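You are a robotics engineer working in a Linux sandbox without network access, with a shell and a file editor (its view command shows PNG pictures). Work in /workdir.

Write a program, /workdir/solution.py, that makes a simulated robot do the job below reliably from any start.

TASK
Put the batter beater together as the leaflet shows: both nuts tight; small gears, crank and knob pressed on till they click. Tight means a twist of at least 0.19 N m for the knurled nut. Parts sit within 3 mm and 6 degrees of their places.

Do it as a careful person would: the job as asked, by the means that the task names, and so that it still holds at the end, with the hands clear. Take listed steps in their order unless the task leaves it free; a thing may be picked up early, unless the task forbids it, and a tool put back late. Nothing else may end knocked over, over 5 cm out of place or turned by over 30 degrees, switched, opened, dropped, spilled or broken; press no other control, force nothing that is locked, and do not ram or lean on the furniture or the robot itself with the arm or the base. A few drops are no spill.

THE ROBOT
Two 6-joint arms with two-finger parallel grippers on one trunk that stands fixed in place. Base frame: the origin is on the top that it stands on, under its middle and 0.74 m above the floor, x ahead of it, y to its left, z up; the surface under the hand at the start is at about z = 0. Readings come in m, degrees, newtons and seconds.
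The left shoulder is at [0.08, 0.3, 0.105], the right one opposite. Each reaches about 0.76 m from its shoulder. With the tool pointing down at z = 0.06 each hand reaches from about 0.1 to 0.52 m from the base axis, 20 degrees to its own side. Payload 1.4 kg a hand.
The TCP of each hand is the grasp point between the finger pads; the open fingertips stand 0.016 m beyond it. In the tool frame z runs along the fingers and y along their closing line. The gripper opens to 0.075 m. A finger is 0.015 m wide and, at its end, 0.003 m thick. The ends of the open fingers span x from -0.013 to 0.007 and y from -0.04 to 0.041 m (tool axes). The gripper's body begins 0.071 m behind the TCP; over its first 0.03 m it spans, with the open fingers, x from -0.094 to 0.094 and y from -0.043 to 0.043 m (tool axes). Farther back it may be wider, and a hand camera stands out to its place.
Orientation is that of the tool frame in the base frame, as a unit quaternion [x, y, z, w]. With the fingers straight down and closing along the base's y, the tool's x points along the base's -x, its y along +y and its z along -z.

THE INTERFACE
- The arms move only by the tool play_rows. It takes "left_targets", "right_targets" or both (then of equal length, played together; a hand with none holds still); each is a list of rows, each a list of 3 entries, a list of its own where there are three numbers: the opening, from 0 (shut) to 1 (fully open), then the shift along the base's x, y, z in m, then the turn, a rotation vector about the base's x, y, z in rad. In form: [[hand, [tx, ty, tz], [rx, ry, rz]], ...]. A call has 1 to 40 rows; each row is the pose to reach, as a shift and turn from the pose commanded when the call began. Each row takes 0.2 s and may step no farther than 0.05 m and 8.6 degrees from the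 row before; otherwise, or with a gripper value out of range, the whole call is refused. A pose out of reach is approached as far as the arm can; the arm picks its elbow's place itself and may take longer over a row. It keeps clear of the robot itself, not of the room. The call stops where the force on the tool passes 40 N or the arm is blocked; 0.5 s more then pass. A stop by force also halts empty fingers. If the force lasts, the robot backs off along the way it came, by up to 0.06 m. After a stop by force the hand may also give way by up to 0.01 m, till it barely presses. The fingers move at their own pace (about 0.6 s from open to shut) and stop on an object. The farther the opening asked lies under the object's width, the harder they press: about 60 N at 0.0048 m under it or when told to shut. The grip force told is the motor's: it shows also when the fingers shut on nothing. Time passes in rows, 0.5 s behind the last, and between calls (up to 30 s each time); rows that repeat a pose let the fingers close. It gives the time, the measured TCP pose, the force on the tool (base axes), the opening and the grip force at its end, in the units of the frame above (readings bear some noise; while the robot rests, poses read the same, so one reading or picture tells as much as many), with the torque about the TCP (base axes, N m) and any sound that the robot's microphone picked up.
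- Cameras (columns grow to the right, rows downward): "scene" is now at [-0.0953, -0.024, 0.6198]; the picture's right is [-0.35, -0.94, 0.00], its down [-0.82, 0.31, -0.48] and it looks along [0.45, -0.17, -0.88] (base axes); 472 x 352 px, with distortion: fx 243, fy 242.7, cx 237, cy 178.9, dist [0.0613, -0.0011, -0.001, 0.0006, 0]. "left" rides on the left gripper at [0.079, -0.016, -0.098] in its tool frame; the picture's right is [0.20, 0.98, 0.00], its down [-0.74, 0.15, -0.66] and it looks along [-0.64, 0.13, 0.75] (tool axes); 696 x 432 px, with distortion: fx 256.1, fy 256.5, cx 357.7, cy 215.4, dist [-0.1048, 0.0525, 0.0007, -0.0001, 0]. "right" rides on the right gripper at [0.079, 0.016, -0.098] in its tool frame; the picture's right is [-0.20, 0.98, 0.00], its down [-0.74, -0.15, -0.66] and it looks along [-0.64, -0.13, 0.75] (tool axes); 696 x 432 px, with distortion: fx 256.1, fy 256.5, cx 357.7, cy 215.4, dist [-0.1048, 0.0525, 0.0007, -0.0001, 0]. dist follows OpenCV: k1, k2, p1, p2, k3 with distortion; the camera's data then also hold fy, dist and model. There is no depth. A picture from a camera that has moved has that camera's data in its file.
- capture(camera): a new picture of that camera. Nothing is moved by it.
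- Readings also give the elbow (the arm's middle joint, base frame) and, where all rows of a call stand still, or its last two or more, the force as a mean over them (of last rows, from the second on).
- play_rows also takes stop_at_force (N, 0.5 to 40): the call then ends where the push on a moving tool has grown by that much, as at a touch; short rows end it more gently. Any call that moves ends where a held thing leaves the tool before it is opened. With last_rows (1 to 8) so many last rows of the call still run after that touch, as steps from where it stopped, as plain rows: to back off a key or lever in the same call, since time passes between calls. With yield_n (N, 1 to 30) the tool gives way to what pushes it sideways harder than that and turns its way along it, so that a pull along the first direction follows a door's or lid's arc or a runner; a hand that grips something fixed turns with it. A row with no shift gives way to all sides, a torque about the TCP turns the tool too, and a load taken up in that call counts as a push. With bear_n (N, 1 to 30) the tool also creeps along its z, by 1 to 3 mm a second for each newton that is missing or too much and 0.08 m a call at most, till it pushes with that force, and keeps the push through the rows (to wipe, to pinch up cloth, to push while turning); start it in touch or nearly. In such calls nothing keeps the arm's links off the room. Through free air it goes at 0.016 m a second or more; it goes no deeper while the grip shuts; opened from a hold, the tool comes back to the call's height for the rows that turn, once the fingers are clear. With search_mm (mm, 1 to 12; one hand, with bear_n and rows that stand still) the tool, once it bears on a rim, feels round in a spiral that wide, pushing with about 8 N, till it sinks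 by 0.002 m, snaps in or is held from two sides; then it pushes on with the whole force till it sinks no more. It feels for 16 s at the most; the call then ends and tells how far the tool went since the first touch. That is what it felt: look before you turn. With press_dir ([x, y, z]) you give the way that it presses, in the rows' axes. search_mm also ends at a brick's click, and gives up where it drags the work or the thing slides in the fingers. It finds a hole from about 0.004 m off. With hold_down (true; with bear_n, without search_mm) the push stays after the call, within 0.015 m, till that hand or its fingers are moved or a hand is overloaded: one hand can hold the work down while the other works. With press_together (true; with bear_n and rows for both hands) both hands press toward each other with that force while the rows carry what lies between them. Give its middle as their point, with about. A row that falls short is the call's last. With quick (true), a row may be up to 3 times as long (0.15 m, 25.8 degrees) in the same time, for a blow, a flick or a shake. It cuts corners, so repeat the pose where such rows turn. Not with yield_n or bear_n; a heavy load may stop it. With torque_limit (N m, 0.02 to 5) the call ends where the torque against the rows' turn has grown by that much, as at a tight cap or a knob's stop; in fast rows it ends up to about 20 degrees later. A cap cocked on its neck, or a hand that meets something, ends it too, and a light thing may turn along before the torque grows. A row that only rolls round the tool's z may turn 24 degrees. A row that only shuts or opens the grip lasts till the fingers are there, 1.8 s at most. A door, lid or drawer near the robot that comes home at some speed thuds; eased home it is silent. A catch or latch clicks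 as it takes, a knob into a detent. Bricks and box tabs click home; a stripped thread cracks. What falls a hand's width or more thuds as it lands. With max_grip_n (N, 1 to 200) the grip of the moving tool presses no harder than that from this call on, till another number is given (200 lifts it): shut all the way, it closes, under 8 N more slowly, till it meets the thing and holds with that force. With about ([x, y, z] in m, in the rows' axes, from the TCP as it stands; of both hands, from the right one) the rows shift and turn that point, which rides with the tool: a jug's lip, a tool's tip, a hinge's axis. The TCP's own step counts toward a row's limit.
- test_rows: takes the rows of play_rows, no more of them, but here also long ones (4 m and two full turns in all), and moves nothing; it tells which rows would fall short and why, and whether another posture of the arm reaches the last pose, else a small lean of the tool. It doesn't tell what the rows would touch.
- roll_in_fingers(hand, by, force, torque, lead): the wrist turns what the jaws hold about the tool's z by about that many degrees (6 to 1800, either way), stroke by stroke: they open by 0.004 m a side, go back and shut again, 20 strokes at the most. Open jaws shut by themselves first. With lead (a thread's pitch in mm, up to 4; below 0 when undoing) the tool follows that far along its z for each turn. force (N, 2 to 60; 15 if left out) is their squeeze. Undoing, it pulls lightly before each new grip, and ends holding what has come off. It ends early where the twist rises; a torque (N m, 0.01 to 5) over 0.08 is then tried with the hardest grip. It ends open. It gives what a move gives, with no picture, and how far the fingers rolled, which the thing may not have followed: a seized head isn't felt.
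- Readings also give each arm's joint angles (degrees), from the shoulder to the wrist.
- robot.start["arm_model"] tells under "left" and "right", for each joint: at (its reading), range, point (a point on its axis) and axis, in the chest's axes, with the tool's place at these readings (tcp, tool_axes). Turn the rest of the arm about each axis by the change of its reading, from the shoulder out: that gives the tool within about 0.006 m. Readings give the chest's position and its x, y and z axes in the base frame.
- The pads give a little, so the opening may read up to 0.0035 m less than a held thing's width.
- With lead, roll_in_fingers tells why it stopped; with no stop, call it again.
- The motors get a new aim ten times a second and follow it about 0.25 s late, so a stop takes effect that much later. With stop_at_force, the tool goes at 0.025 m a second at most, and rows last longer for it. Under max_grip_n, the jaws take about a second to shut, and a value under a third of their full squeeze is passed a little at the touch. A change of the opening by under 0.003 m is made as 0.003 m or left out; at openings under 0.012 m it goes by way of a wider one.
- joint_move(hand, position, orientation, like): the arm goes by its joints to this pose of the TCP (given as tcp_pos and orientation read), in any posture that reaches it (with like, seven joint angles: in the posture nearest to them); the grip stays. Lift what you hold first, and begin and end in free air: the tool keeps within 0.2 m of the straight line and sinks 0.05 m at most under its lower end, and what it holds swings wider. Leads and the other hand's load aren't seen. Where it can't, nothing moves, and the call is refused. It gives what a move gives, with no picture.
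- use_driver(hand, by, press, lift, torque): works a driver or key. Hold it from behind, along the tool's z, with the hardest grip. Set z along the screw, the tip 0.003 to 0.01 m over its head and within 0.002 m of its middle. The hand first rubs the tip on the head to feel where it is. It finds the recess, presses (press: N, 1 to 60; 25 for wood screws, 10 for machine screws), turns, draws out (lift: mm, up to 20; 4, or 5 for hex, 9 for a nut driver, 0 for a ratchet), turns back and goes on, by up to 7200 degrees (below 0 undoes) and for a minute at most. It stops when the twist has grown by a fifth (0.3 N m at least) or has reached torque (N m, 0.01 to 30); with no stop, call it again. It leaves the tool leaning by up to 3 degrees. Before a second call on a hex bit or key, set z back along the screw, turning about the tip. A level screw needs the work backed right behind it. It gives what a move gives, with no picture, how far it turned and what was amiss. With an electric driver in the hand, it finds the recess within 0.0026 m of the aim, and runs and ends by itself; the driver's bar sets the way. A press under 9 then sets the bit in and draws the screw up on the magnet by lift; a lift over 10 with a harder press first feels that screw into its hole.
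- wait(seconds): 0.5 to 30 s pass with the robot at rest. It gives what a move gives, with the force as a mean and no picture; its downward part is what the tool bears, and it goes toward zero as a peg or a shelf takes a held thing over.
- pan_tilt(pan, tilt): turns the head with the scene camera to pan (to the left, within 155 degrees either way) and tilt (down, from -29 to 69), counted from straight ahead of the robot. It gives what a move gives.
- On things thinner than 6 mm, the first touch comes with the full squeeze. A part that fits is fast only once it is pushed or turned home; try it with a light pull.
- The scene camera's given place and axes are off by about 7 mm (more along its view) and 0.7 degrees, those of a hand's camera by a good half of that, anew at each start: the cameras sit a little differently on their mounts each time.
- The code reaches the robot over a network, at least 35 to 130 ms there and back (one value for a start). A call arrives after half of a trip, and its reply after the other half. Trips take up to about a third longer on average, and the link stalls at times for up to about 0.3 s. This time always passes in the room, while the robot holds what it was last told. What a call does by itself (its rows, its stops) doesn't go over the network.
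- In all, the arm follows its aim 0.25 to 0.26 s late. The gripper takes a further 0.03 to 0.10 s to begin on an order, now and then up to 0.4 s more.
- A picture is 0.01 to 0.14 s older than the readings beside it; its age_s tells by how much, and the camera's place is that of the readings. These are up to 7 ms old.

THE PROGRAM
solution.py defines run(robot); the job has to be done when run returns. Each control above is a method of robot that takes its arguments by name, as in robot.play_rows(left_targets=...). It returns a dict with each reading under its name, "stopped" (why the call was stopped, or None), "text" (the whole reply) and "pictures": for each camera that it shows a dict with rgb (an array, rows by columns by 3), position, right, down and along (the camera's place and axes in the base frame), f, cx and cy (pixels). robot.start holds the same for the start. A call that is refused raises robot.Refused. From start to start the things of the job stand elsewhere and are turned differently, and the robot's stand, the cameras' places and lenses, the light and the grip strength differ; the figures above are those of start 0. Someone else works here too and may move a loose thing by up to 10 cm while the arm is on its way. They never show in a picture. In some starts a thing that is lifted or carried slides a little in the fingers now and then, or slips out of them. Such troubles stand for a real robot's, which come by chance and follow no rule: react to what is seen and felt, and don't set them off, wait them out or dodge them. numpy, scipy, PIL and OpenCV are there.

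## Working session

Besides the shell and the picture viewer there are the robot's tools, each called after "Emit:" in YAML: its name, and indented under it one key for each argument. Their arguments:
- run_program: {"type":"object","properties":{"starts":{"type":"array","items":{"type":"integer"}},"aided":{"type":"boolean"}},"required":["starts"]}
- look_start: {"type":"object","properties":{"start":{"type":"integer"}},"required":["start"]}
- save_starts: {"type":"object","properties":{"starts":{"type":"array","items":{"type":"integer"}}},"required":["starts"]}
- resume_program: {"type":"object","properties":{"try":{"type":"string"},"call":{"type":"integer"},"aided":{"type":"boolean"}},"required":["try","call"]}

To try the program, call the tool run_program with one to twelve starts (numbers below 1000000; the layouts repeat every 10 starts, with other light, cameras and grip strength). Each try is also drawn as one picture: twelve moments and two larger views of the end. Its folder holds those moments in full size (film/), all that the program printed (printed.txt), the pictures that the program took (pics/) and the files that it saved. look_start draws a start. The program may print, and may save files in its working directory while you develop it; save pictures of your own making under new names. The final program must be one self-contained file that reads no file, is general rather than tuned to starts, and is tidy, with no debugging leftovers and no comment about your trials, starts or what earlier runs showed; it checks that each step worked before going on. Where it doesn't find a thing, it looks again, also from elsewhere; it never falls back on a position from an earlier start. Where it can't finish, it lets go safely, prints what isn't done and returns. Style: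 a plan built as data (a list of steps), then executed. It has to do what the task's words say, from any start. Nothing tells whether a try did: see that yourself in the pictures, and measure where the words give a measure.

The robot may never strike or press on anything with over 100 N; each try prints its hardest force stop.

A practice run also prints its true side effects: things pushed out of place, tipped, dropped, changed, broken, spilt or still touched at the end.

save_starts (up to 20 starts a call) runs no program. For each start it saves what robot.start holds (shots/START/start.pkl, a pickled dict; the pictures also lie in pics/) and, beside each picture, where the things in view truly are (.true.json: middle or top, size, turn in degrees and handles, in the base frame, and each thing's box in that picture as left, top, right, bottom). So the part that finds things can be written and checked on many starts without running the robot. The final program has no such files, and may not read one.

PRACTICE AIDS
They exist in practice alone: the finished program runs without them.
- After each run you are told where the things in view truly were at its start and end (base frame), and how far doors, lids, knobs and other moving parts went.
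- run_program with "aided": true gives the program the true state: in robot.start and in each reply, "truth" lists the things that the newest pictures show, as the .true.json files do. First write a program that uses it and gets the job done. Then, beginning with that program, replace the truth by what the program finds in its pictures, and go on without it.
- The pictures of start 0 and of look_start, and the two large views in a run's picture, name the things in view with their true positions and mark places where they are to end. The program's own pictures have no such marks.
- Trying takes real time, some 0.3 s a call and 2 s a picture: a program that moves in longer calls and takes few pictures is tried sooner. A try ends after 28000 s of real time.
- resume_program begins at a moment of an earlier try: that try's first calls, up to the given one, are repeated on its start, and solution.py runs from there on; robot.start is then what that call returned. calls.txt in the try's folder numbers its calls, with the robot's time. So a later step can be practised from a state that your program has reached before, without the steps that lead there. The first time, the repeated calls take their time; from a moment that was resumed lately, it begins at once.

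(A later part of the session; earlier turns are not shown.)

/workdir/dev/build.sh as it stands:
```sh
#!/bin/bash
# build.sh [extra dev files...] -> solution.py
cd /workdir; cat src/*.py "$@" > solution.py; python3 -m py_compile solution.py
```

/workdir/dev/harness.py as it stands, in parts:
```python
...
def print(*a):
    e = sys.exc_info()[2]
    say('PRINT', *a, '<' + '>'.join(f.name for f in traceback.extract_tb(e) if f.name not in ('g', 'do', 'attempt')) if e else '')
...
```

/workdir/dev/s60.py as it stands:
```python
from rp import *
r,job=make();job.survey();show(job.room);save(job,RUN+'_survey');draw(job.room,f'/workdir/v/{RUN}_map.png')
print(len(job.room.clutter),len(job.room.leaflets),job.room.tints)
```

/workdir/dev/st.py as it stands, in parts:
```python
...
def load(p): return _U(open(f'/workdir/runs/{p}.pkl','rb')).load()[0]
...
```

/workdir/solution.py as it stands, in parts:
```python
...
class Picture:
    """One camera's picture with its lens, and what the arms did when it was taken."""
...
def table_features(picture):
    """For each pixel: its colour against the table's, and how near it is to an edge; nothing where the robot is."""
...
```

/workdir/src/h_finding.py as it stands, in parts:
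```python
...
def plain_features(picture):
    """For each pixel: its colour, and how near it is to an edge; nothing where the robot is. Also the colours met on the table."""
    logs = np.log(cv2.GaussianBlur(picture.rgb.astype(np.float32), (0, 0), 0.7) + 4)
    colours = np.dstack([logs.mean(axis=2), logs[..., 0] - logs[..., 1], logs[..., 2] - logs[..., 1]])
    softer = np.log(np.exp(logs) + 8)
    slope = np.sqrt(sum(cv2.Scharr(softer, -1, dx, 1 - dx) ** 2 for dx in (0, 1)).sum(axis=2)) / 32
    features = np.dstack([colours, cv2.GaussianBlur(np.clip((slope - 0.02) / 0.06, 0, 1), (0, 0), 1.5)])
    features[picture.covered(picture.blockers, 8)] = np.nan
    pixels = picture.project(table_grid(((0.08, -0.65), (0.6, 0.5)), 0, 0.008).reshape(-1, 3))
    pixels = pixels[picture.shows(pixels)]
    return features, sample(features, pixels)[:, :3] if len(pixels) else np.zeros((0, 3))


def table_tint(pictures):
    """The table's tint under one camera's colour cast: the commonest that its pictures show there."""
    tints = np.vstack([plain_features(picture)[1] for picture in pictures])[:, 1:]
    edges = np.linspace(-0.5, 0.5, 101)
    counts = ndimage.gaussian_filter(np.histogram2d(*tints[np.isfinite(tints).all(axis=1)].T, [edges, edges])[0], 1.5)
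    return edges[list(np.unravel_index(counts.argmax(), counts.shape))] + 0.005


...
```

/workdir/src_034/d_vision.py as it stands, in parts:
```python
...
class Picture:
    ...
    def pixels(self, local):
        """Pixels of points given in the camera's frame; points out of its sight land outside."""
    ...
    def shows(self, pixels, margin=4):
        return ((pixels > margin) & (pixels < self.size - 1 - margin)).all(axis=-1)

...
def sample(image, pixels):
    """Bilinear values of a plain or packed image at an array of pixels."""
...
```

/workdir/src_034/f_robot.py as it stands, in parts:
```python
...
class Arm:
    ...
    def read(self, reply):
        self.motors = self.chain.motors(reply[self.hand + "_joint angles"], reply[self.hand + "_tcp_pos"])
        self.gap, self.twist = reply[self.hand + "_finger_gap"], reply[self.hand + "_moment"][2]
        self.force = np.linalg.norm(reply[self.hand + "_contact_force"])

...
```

```bash
cd /workdir; python3 - <<'E'
f='/workdir/src/h_finding.py';s=open(f).read()
old='''    pixels = pixels[picture.shows(pixels)]
    return features, sample(features, pixels)[:, :3] if len(pixels) else np.zeros((0, 3))
'''
assert old in s
s=s.replace(old,'''    return features, sample(features, pixels[picture.shows(pixels)])[:, :3]
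''');open(f,'w').write(s)
E
(time RUN=037_start60 dev/py dev/s60.py) > /tmp/o60.txt 2>&1 &
(time RUN=032_start48 dev/py dev/s60.py) > /tmp/o48.txt 2>&1; wait; cat /tmp/o60.txt /tmp/o48.txt
```

```text
   stand [ 256.6 -142.1   84. ] 1.0
   bridge [424.9 103.7  28.2] 1.0
   cover [501.  103.4  20.5] 1.0
   board [ 366.6 -370.9   17.7] 1.0
   pot [238.2 102.3  42.1] 1.0
   small gear [ 182.3 -279.4    9. ] 1.0
   small gear [352.7  42.3   9. ] 1.0
   nut [ 411.  -378.    13.9] 1.0
   knob [ 497.4 -508.2   11.7] 0.17
   sleeve [ 168.4 -397.1   10.5] 1.0
   nut [ 539.2 -414.2    5.9] 1.0
   crank [ 275.6 -572.5    9. ] -0.0
   sleeve [ 235.5 -450.5   18.4] 1.0
   beater [484.2 -87.   56.9] 1.0
   drive gear [ 389.8 -529.1   22.5] 1.0
   beater [ 307.4 -294.8   64.7] 1.0
   lacks []
16040 5166 {'left': array([-0.08, -0.02]), 'right': array([ 0.07, -0.08]), 'scene': array([-0.1 , -0.01])}

real	2m7.124s
user	1m59.751s
sys	0m0.691s
   stand [330.4 228.3  84. ] 1.0
   board [374.7 -32.7  17.7] 1.0
   cover [529.5 435.3  20.6] 1.0
   bridge [453.4 438.7  28.2] 1.0
   pot [240.7 485.8  41. ] 1.0
   small gear [ 290.9 -211.9    9. ] 1.0
   nut [302.7  -9.6  13.8] 1.0
   crank [ 182.8 -183.3    9.9] 0.07
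   small gear [ 469.4 -197.7    9.2] 1.0
   knob [366.9  93.8  12. ] 0.14
   sleeve [226.7 251.2  10.4] 1.0
   drive gear [154.   27.7  22.5] 1.0
   beater [470.5 257.9  56.8] 1.0
   beater [468.5 148.1  56.9] 1.0
   sleeve [220.5 313.9  10.4] 1.0
   nut [ 614.7 -103.1    5.9] 1.0
   lacks []
7303 6404 {'left': array([-0.07, -0.03]), 'right': array([-0.01, -0.1 ]), 'scene': array([-0.07, -0.02])}

real	2m9.942s
user	2m2.064s
sys	0m0.567s
```

```bash
cd /workdir; cat > dev/cast2.py <<'E'
from st import *
import json,cv2,os
def data(f):
    d=json.load(open(f[:-4]+'.json'));d['rgb']=np.ascontiguousarray(cv2.imread(f)[...,::-1]);return d
for run in sorted(glob.glob('/workdir/runs/03[237]_start*'))[int(sys.argv[1])::2]:
    fs=sorted((f for f in glob.glob(run+'/pics/*.png') if '/000_' not in f),key=lambda f:int(os.path.basename(f).split('_')[0]))[:25]
    line=os.path.basename(run)
    for cam in ('left','right','scene'):
        ps=[Picture(cam,data(f)) for f in fs if cam in os.path.basename(f)];t=table_tint(ps)
        line+=f' | {cam} {t[0]:6.2f} {t[1]:6.2f} dropped {sum(np.isnan(table_features(p,t)).all() for p in ps)}'
    print(line,flush=True)
E
timeout 60 dev/py dev/cast2.py 0 > /tmp/a.txt 2>&1 & timeout 60 dev/py dev/cast2.py 1 > /tmp/b.txt 2>&1; wait; sort /tmp/a.txt /tmp/b.txt; dev/build.sh; cp -r src src_038; diff dev/solution_037.py solution.py; awk '{ if (length($0) > 135) print FNR": "length($0) }' solution.py
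```

```text
032_start48 | left  -0.07  -0.03 dropped 0 | right  -0.01  -0.10 dropped 0 | scene  -0.06  -0.02 dropped 0
032_start49 | left  -0.06  -0.07 dropped 0 | right  -0.07  -0.07 dropped 0 | scene  -0.08  -0.04 dropped 0
032_start50 | left  -0.04  -0.02 dropped 0 | right  -0.04  -0.02 dropped 0 | scene  -0.08  -0.02 dropped 0
032_start51 | left  -0.10   0.01 dropped 0 | right  -0.11   0.01 dropped 0 | scene  -0.12   0.01 dropped 0
032_start52 | left  -0.12   0.04 dropped 0 | right  -0.09   0.02 dropped 0 | scene  -0.10   0.03 dropped 0
033_start53 | left  -0.02  -0.08 dropped 0 | right  -0.08  -0.04 dropped 0 | scene  -0.07  -0.03 dropped 0
033_start54 | left  -0.10   0.01 dropped 0 | right  -0.12   0.01 dropped 0 | scene  -0.14  -0.01 dropped 0
033_start55 | left  -0.12   0.04 dropped 0 | right  -0.15   0.08 dropped 0 | scene  -0.11   0.05 dropped 0
033_start56 | left  -0.12   0.06 dropped 0 | right  -0.14   0.04 dropped 0 | scene  -0.15   0.04 dropped 0
033_start57 | left  -0.12   0.06 dropped 0 | right  -0.20   0.08 dropped 0 | scene  -0.09   0.04 dropped 0
033_start58 | left  -0.10   0.02 dropped 0 | right  -0.10   0.02 dropped 0 | scene  -0.07  -0.02 dropped 0
033_start59 | left  -0.06  -0.02 dropped 0 | right  -0.08  -0.01 dropped 0 | scene  -0.09  -0.01 dropped 0
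037_start60 | left  -0.08  -0.02 dropped 0 | right   0.07  -0.08 dropped 0 | scene  -0.10  -0.01 dropped 0
037_start61 | left  -0.10   0.02 dropped 0 | right  -0.12   0.04 dropped 0 | scene  -0.10   0.01 dropped 0
037_start62 | left  -0.03  -0.03 dropped 0 | right  -0.08  -0.02 dropped 0 | scene  -0.09   0.01 dropped 0
037_start63 | left  -0.10  -0.01 dropped 0 | right  -0.12  -0.02 dropped 0 | scene  -0.07  -0.07 dropped 0
037_start64 | left  -0.08  -0.01 dropped 0 | right  -0.09   0.05 dropped 0 | scene  -0.10   0.04 dropped 0
037_start65 | left  -0.14   0.07 dropped 0 | right  -0.08   0.04 dropped 0 | scene  -0.12   0.05 dropped 0
037_start66 | left  -0.11   0.03 dropped 0 | right  -0.14   0.02 dropped 0 | scene  -0.08  -0.01 dropped 0
037_start67 | left  -0.08  -0.01 dropped 0 | right  -0.10   0.02 dropped 0 | scene  -0.09   0.03 dropped 0
037_start68 | left  -0.08  -0.03 dropped 0 | right  -0.08  -0.03 dropped 0 | scene  -0.08  -0.04 dropped 0
1300c1300
<         self.rig, self.things, self.missed = rig, [], []
---
>         self.rig, self.things, self.missed, self.tints = rig, [], [], {}
1457,1458c1457,1458
< def table_features(picture):
<     """For each pixel: its colour against the table's, and how near it is to an edge; nothing where the robot is."""
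---
> def plain_features(picture):
>     """For each pixel: its colour, and how near it is to an edge; nothing where the robot is. Also the colours met on the table."""
1466,1467c1466,1480
<     seen = sample(features, pixels[picture.shows(pixels)])[:, :3]
<     seen = seen[(np.abs(seen[:, 1:] - [-0.11, 0.03]) < 0.13).all(axis=1)]
---
>     return features, sample(features, pixels[picture.shows(pixels)])[:, :3]
> 
> 
> def table_tint(pictures):
>     """The table's tint under one camera's colour cast: the commonest that its pictures show there."""
>     tints = np.vstack([plain_features(picture)[1] for picture in pictures])[:, 1:]
>     edges = np.linspace(-0.5, 0.5, 101)
>     counts = ndimage.gaussian_filter(np.histogram2d(*tints[np.isfinite(tints).all(axis=1)].T, [edges, edges])[0], 1.5)
>     return edges[list(np.unravel_index(counts.argmax(), counts.shape))] + 0.005
> 
> 
> def table_features(picture, tint):
>     """A picture's features, with the colours taken against the table's; nothing if it shows too little of the table."""
>     features, seen = plain_features(picture)
>     seen = seen[(np.abs(seen[:, 1:] - tint) < 0.1).all(axis=1)]
1521a1535,1536
>             if picture.camera not in room.tints:
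>                 room.tints[picture.camera] = table_tint(other for other in pictures if other.camera == picture.camera)
1523c1538
<                 picture.features = np.float16(table_features(picture))
---
>                 picture.features = np.float16(table_features(picture, room.tints[picture.camera]))
```

Emit:
run_program:
  starts: [69,70,77,78]

```text
start 69: the program ran to its end; ended at 1635 s after 850 calls; force stops 0; side effects: none; picture: runs/040_start69/film.png
truly, at the start (base frame, m): beater stand middle [0.322, 0.138, 0.082], turned -93.0 degrees; beating pot middle [0.247, 0.387, 0.043], turned 19.0 degrees; gear bridge middle [0.432, 0.355, 0.029], turned -90.0 degrees; drive gear middle [0.146, 0.117, 0.023], turned 90.0 degrees; gear cover middle [0.508, 0.355, 0.021], turned -90.0 degrees; wire beater middle [0.099, 0.045, 0.057], turned -109.0 degrees; spacer sleeve middle [0.439, 0.076, 0.011], turned 23.0 degrees; wire beater middle [0.24, -0.16, 0.065], turned -12.0 degrees; spacer sleeve middle [0.34, -0.166, 0.019], turned 63.0 degrees; crank arm middle [0.143, -0.112, 0.009], turned 150.0 degrees; crank knob middle [0.503, -0.126, 0.02], turned 27.0 degrees; small gear middle [0.484, 0.137, 0.009], turned -18.0 degrees; knurled nut middle [0.399, -0.22, 0.014], turned -78.0 degrees; small gear middle [0.411, -0.159, 0.017], turned -80.0 degrees; knurled nut middle [0.207, 0.096, 0.006], turned 0.0 degrees; plate rest middle [0.47, 0.355, 0.009], turned -90.0 degrees
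truly, at the end (base frame, m): beater stand middle [0.322, 0.138, 0.082], turned -93.0 degrees; beating pot middle [0.322, 0.138, 0.059], turned -93.0 degrees; gear bridge middle [0.322, 0.138, 0.123], turned 87.0 degrees; drive gear middle [0.322, 0.137, 0.142], turned 147.0 degrees; gear cover middle [0.322, 0.138, 0.144], turned 87.0 degrees; wire beater middle [0.32, 0.106, 0.077], turned -65.0 degrees; spacer sleeve middle [0.318, 0.046, 0.129], turned 20.0 degrees; wire beater middle [0.323, 0.17, 0.077], turned 36.0 degrees; spacer sleeve middle [0.326, 0.23, 0.13], turned 94.0 degrees; crank arm middle [0.319, 0.165, 0.17], turned 95.0 degrees; crank knob middle [0.316, 0.195, 0.187], turned 96.0 degrees; small gear middle [0.32, 0.106, 0.13], turned 11.0 degrees; knurled nut middle [0.326, 0.23, 0.154], turned -32.0 degrees; small gear middle [0.323, 0.17, 0.13], turned -40.0 degrees; knurled nut middle [0.318, 0.046, 0.154], turned -5.0 degrees; short divider middle [0.288, -0.486, 0.051], turned 0.0 degrees
The batter beater is put together.

start 70: the program ran to its end; ended at 1674 s after 904 calls; force stops 0; side effects: none; picture: runs/040_start70/film.png
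truly, at the start (base frame, m): beater stand middle [0.264, -0.14, 0.082], turned -18.0 degrees; beating pot middle [0.246, 0.104, 0.043], turned -92.0 degrees; gear bridge middle [0.432, 0.105, 0.029], turned -90.0 degrees; drive gear middle [0.395, -0.526, 0.023], turned -6.0 degrees; gear cover middle [0.508, 0.105, 0.021], turned -90.0 degrees; wire beater middle [0.314, -0.292, 0.065], turned 141.0 degrees; spacer sleeve middle [0.175, -0.394, 0.011], turned -179.0 degrees; wire beater middle [0.491, -0.085, 0.057], turned 42.0 degrees; spacer sleeve middle [0.242, -0.447, 0.019], turned 54.0 degrees; crank arm middle [0.282, -0.569, 0.009], turned 34.0 degrees; crank knob middle [0.503, -0.505, 0.012], turned -98.0 degrees; small gear middle [0.36, 0.044, 0.009], turned 173.0 degrees; knurled nut middle [0.417, -0.375, 0.014], turned -174.0 degrees; small gear middle [0.189, -0.276, 0.009], turned 15.0 degrees; knurled nut middle [0.545, -0.412, 0.006], turned -141.0 degrees; short divider middle [0.288, -0.652, 0.051], turned 0.0 degrees
truly, at the end (base frame, m): beater stand middle [0.264, -0.14, 0.082], turned -18.0 degrees; beating pot middle [0.263, -0.14, 0.059], turned -17.0 degrees; gear bridge middle [0.264, -0.14, 0.123], turned 162.0 degrees; drive gear middle [0.263, -0.14, 0.142], turned 41.0 degrees; gear cover middle [0.263, -0.139, 0.144], turned -17.0 degrees; crank arm middle [0.291, -0.144, 0.17], turned -8.0 degrees; crank knob middle [0.321, -0.148, 0.187], turned 50.0 degrees; knurled nut middle [0.176, -0.112, 0.154], turned -100.0 degrees; knurled nut middle [0.351, -0.168, 0.154], turned -141.0 degrees; short divider middle [0.288, -0.652, 0.051], turned 0.0 degrees; beater parts board middle [0.373, -0.368, 0.018], turned -90.0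 degrees; short divider middle [0.288, -0.694, 0.051], turned 0.0 degrees; short divider middle [0.288, -0.736, 0.051], turned 0.0 degrees; divider rack middle [0.323, -0.715, 0.017], turned -90.0 degrees; long divider middle [0.373, -0.715, 0.051], turned -90.0 degrees; short divider middle [0.288, -0.778, 0.051], turned 0.0 degrees
second nut: the nut is not where it was
knob: the right arm cannot go straight to where it is needed
knob: the right arm cannot go straight to where it is needed
The batter beater is put together.

start 77: the program ran to its end; ended at 1636 s after 863 calls; force stops 0; side effects: none; picture: runs/040_start77/film.png
truly, at the start (base frame, m): beater stand middle [0.324, 0.128, 0.082], turned -88.0 degrees; beating pot middle [0.279, 0.458, 0.043], turned -62.0 degrees; gear bridge middle [0.432, 0.355, 0.029], turned -90.0 degrees; drive gear middle [0.145, 0.042, 0.023], turned 47.0 degrees; gear cover middle [0.508, 0.355, 0.021], turned -90.0 degrees; wire beater middle [0.457, -0.03, 0.065], turned -117.0 degrees; spacer sleeve middle [0.469, -0.214, 0.019], turned -16.0 degrees; wire beater middle [0.301, -0.145, 0.065], turned 110.0 degrees; spacer sleeve middle [0.178, -0.24, 0.011], turned 51.0 degrees; crank arm middle [0.139, 0.127, 0.009], turned 154.0 degrees; crank knob middle [0.295, -0.229, 0.017], turned -118.0 degrees; small gear middle [0.219, 0.025, 0.009], turned -66.0 degrees; knurled nut middle [0.434, 0.216, 0.006], turned 7.0 degrees; small gear middle [0.414, -0.272, 0.009], turned -120.0 degrees; knurled nut middle [0.123, -0.117, 0.006], turned -168.0 degrees; plate rest middle [0.47, 0.355, 0.009], turned -90.0 degrees
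truly, at the end (base frame, m): beater stand middle [0.324, 0.128, 0.082], turned -88.0 degrees; beating pot middle [0.324, 0.128, 0.059], turned -88.0 degrees; gear bridge middle [0.324, 0.128, 0.123], turned 92.0 degrees; drive gear middle [0.324, 0.128, 0.142], turned 62.0 degrees; gear cover middle [0.323, 0.128, 0.144], turned 92.0 degrees; wire beater middle [0.322, 0.16, 0.077], turned -107.0 degrees; spacer sleeve middle [0.321, 0.219, 0.13], turned 31.0 degrees; wire beater middle [0.325, 0.095, 0.077], turned 115.0 degrees; crank arm middle [0.318, 0.155, 0.17], turned 102.0 degrees; crank knob middle [0.311, 0.184, 0.187], turned -138.0 degrees; knurled nut middle [0.321, 0.22, 0.154], turned 24.0 degrees; small gear middle [0.322, 0.161, 0.13], turned -64.0 degrees; knurled nut middle [0.326, 0.036, 0.154], turned -136.0 degrees; short divider middle [0.288, -0.444, 0.051], turned 0.0 degrees; short divider middle [0.288, -0.486, 0.051], turned 0.0 degrees; short divider middle [0.288, -0.402, 0.051], turned 0.0 degrees
second small gear: the right arm cannot go straight to where it is needed
knob: the right arm was stopped: stopped in row 6 (right hand): the arm was blocked; the commanded pose is now the measured one
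The batter beater is put together.

start 78: the program ran to its end; ended at 2013 s after 1014 calls; force stops 0; side effects: none; picture: runs/040_start78/film.png
truly, at the start (base frame, m): beater stand middle [0.318, 0.24, 0.082], turned -90.0 degrees; beating pot middle [0.218, 0.493, 0.043], turned 148.0 degrees; gear bridge middle [0.432, 0.455, 0.029], turned -90.0 degrees; drive gear middle [0.15, 0.033, 0.023], turned -37.0 degrees; gear cover middle [0.508, 0.455, 0.021], turned -90.0 degrees; wire beater middle [0.457, 0.275, 0.057], turned 69.0 degrees; spacer sleeve middle [0.214, 0.259, 0.011], turned 162.0 degrees; wire beater middle [0.459, 0.166, 0.057], turned 8.0 degrees; spacer sleeve middle [0.205, 0.321, 0.011], turned -13.0 degrees; crank arm middle [0.187, -0.175, 0.009], turned 76.0 degrees; crank knob middle [0.36, 0.108, 0.012], turned 73.0 degrees; small gear middle [0.474, -0.178, 0.009], turned -46.0 degrees; knurled nut middle [0.3, 0.002, 0.014], turned -39.0 degrees; small gear middle [0.297, -0.199, 0.009], turned -94.0 degrees; knurled nut middle [0.615, -0.079, 0.006], turned -55.0 degrees; long divider middle [0.373, -0.365, 0.051], turned -90.0 degrees
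truly, at the end (base frame, m): beater stand middle [0.318, 0.24, 0.082], turned -90.0 degrees; beating pot middle [0.318, 0.24, 0.059], turned 90.0 degrees; gear bridge middle [0.318, 0.24, 0.122], turned 90.0 degrees; drive gear middle [0.318, 0.24, 0.141], turned -21.0 degrees; gear cover middle [0.317, 0.24, 0.144], turned 90.0 degrees; wire beater middle [0.318, 0.208, 0.077], turned 27.0 degrees; wire beater middle [0.318, 0.273, 0.077], turned 33.0 degrees; crank arm middle [0.315, 0.267, 0.17], turned 97.0 degrees; crank knob middle [0.311, 0.297, 0.187], turned -145.0 degrees; knurled nut middle [0.318, 0.332, 0.154], turned -9.0 degrees; knurled nut middle [0.318, 0.148, 0.154], turned 100.0 degrees; short divider middle [0.288, -0.428, 0.051], turned 0.0 degrees; short divider middle [0.288, -0.386, 0.051], turned 0.0 degrees; short divider middle [0.288, -0.344, 0.051], turned 0.0 degrees; short divider middle [0.288, -0.302, 0.051], turned 0.0 degrees; gift tin middle [0.318, -0.58, 0.045], turned -90.0 degrees
pot: the pot is not where it was
second small gear: the right arm was stopped: stopped in row 4 (right hand): the arm was blocked; the commanded pose is now the measured one
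The batter beater is put together.
```

```bash
cd /workdir; cmp solution.py runs/040_start78/solution.py && echo identical; python3 - <<'E'
import cv2,numpy as np,glob
ims=[]
for r in ['037_start%d'%s for s in range(63,69)]+['040_start%d'%s for s in (69,70,77,78)]:
    f=sorted(glob.glob(f'runs/{r}/film/*.png'));im=cv2.imread(f'runs/{r}/film.png')[400:600,960:1280]
    im=cv2.resize(im,None,fx=1.5,fy=1.5,interpolation=cv2.INTER_CUBIC);cv2.putText(im,r[-2:],(5,290),0,1,(0,255,255),2);ims.append(im)
ims+=[0*ims[0]]*2
cv2.imwrite('v/ends.png',np.vstack([np.hstack(ims[k:k+4]) for k in (0,4,8)]))
E
```

```text
identical
```

View /workdir/v/ends.png

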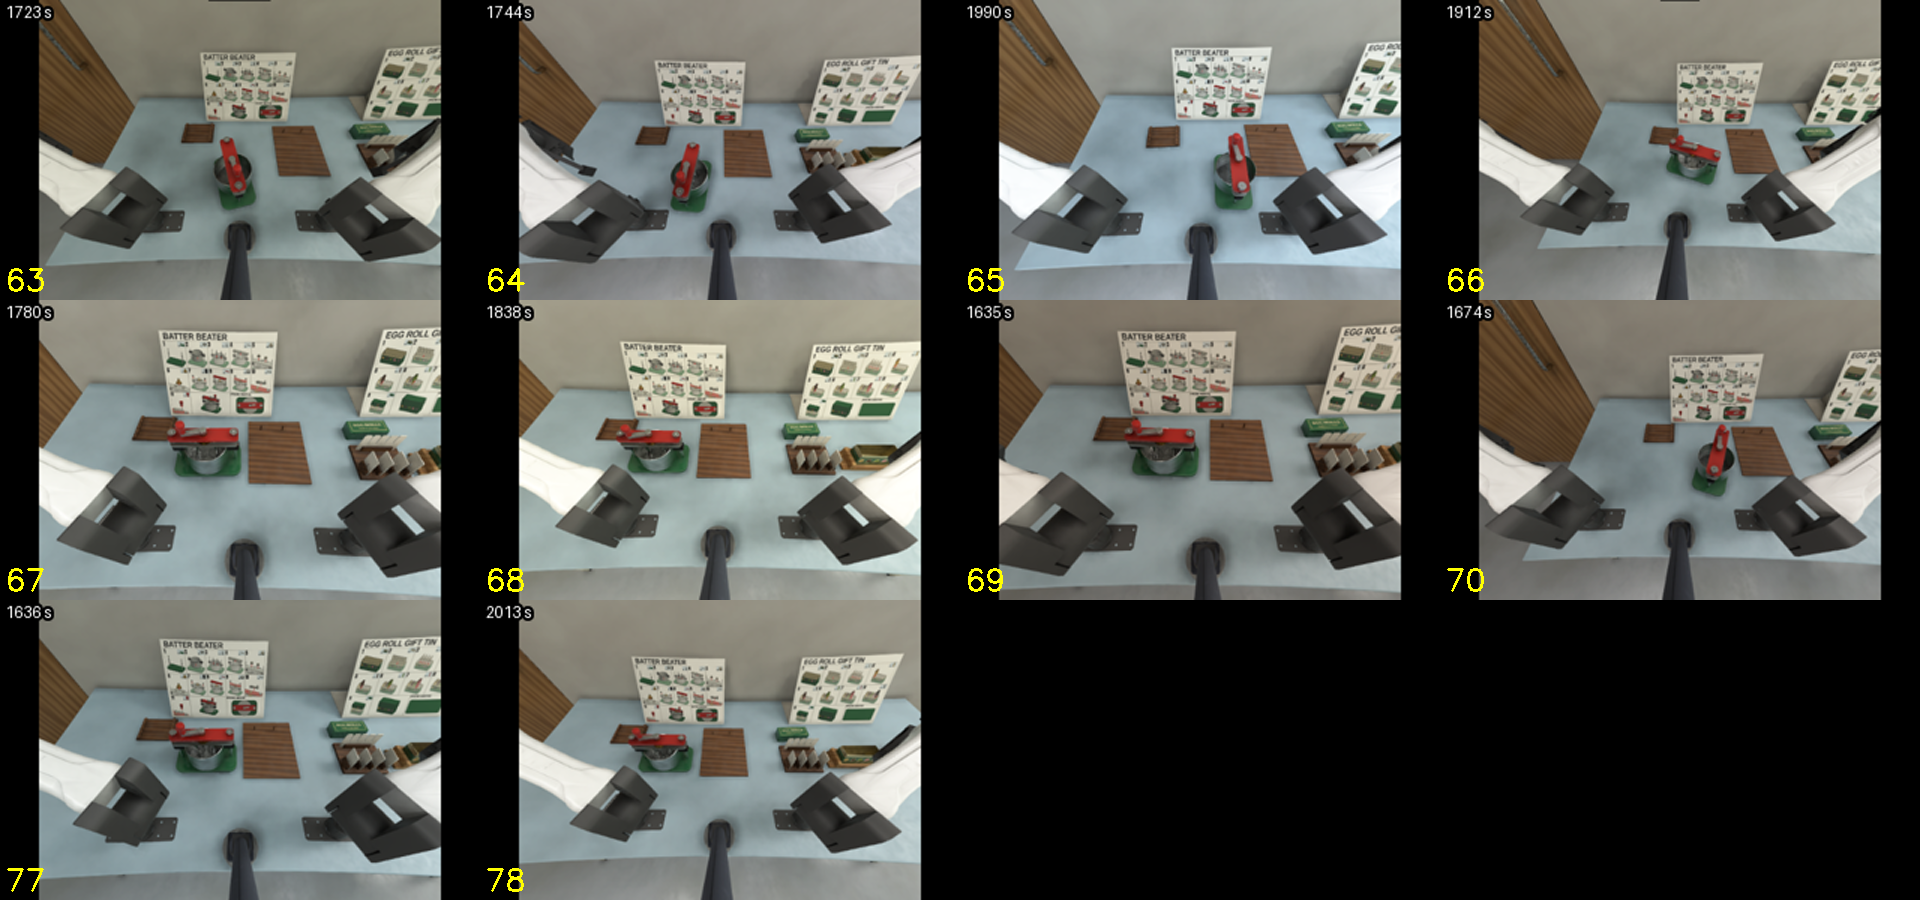

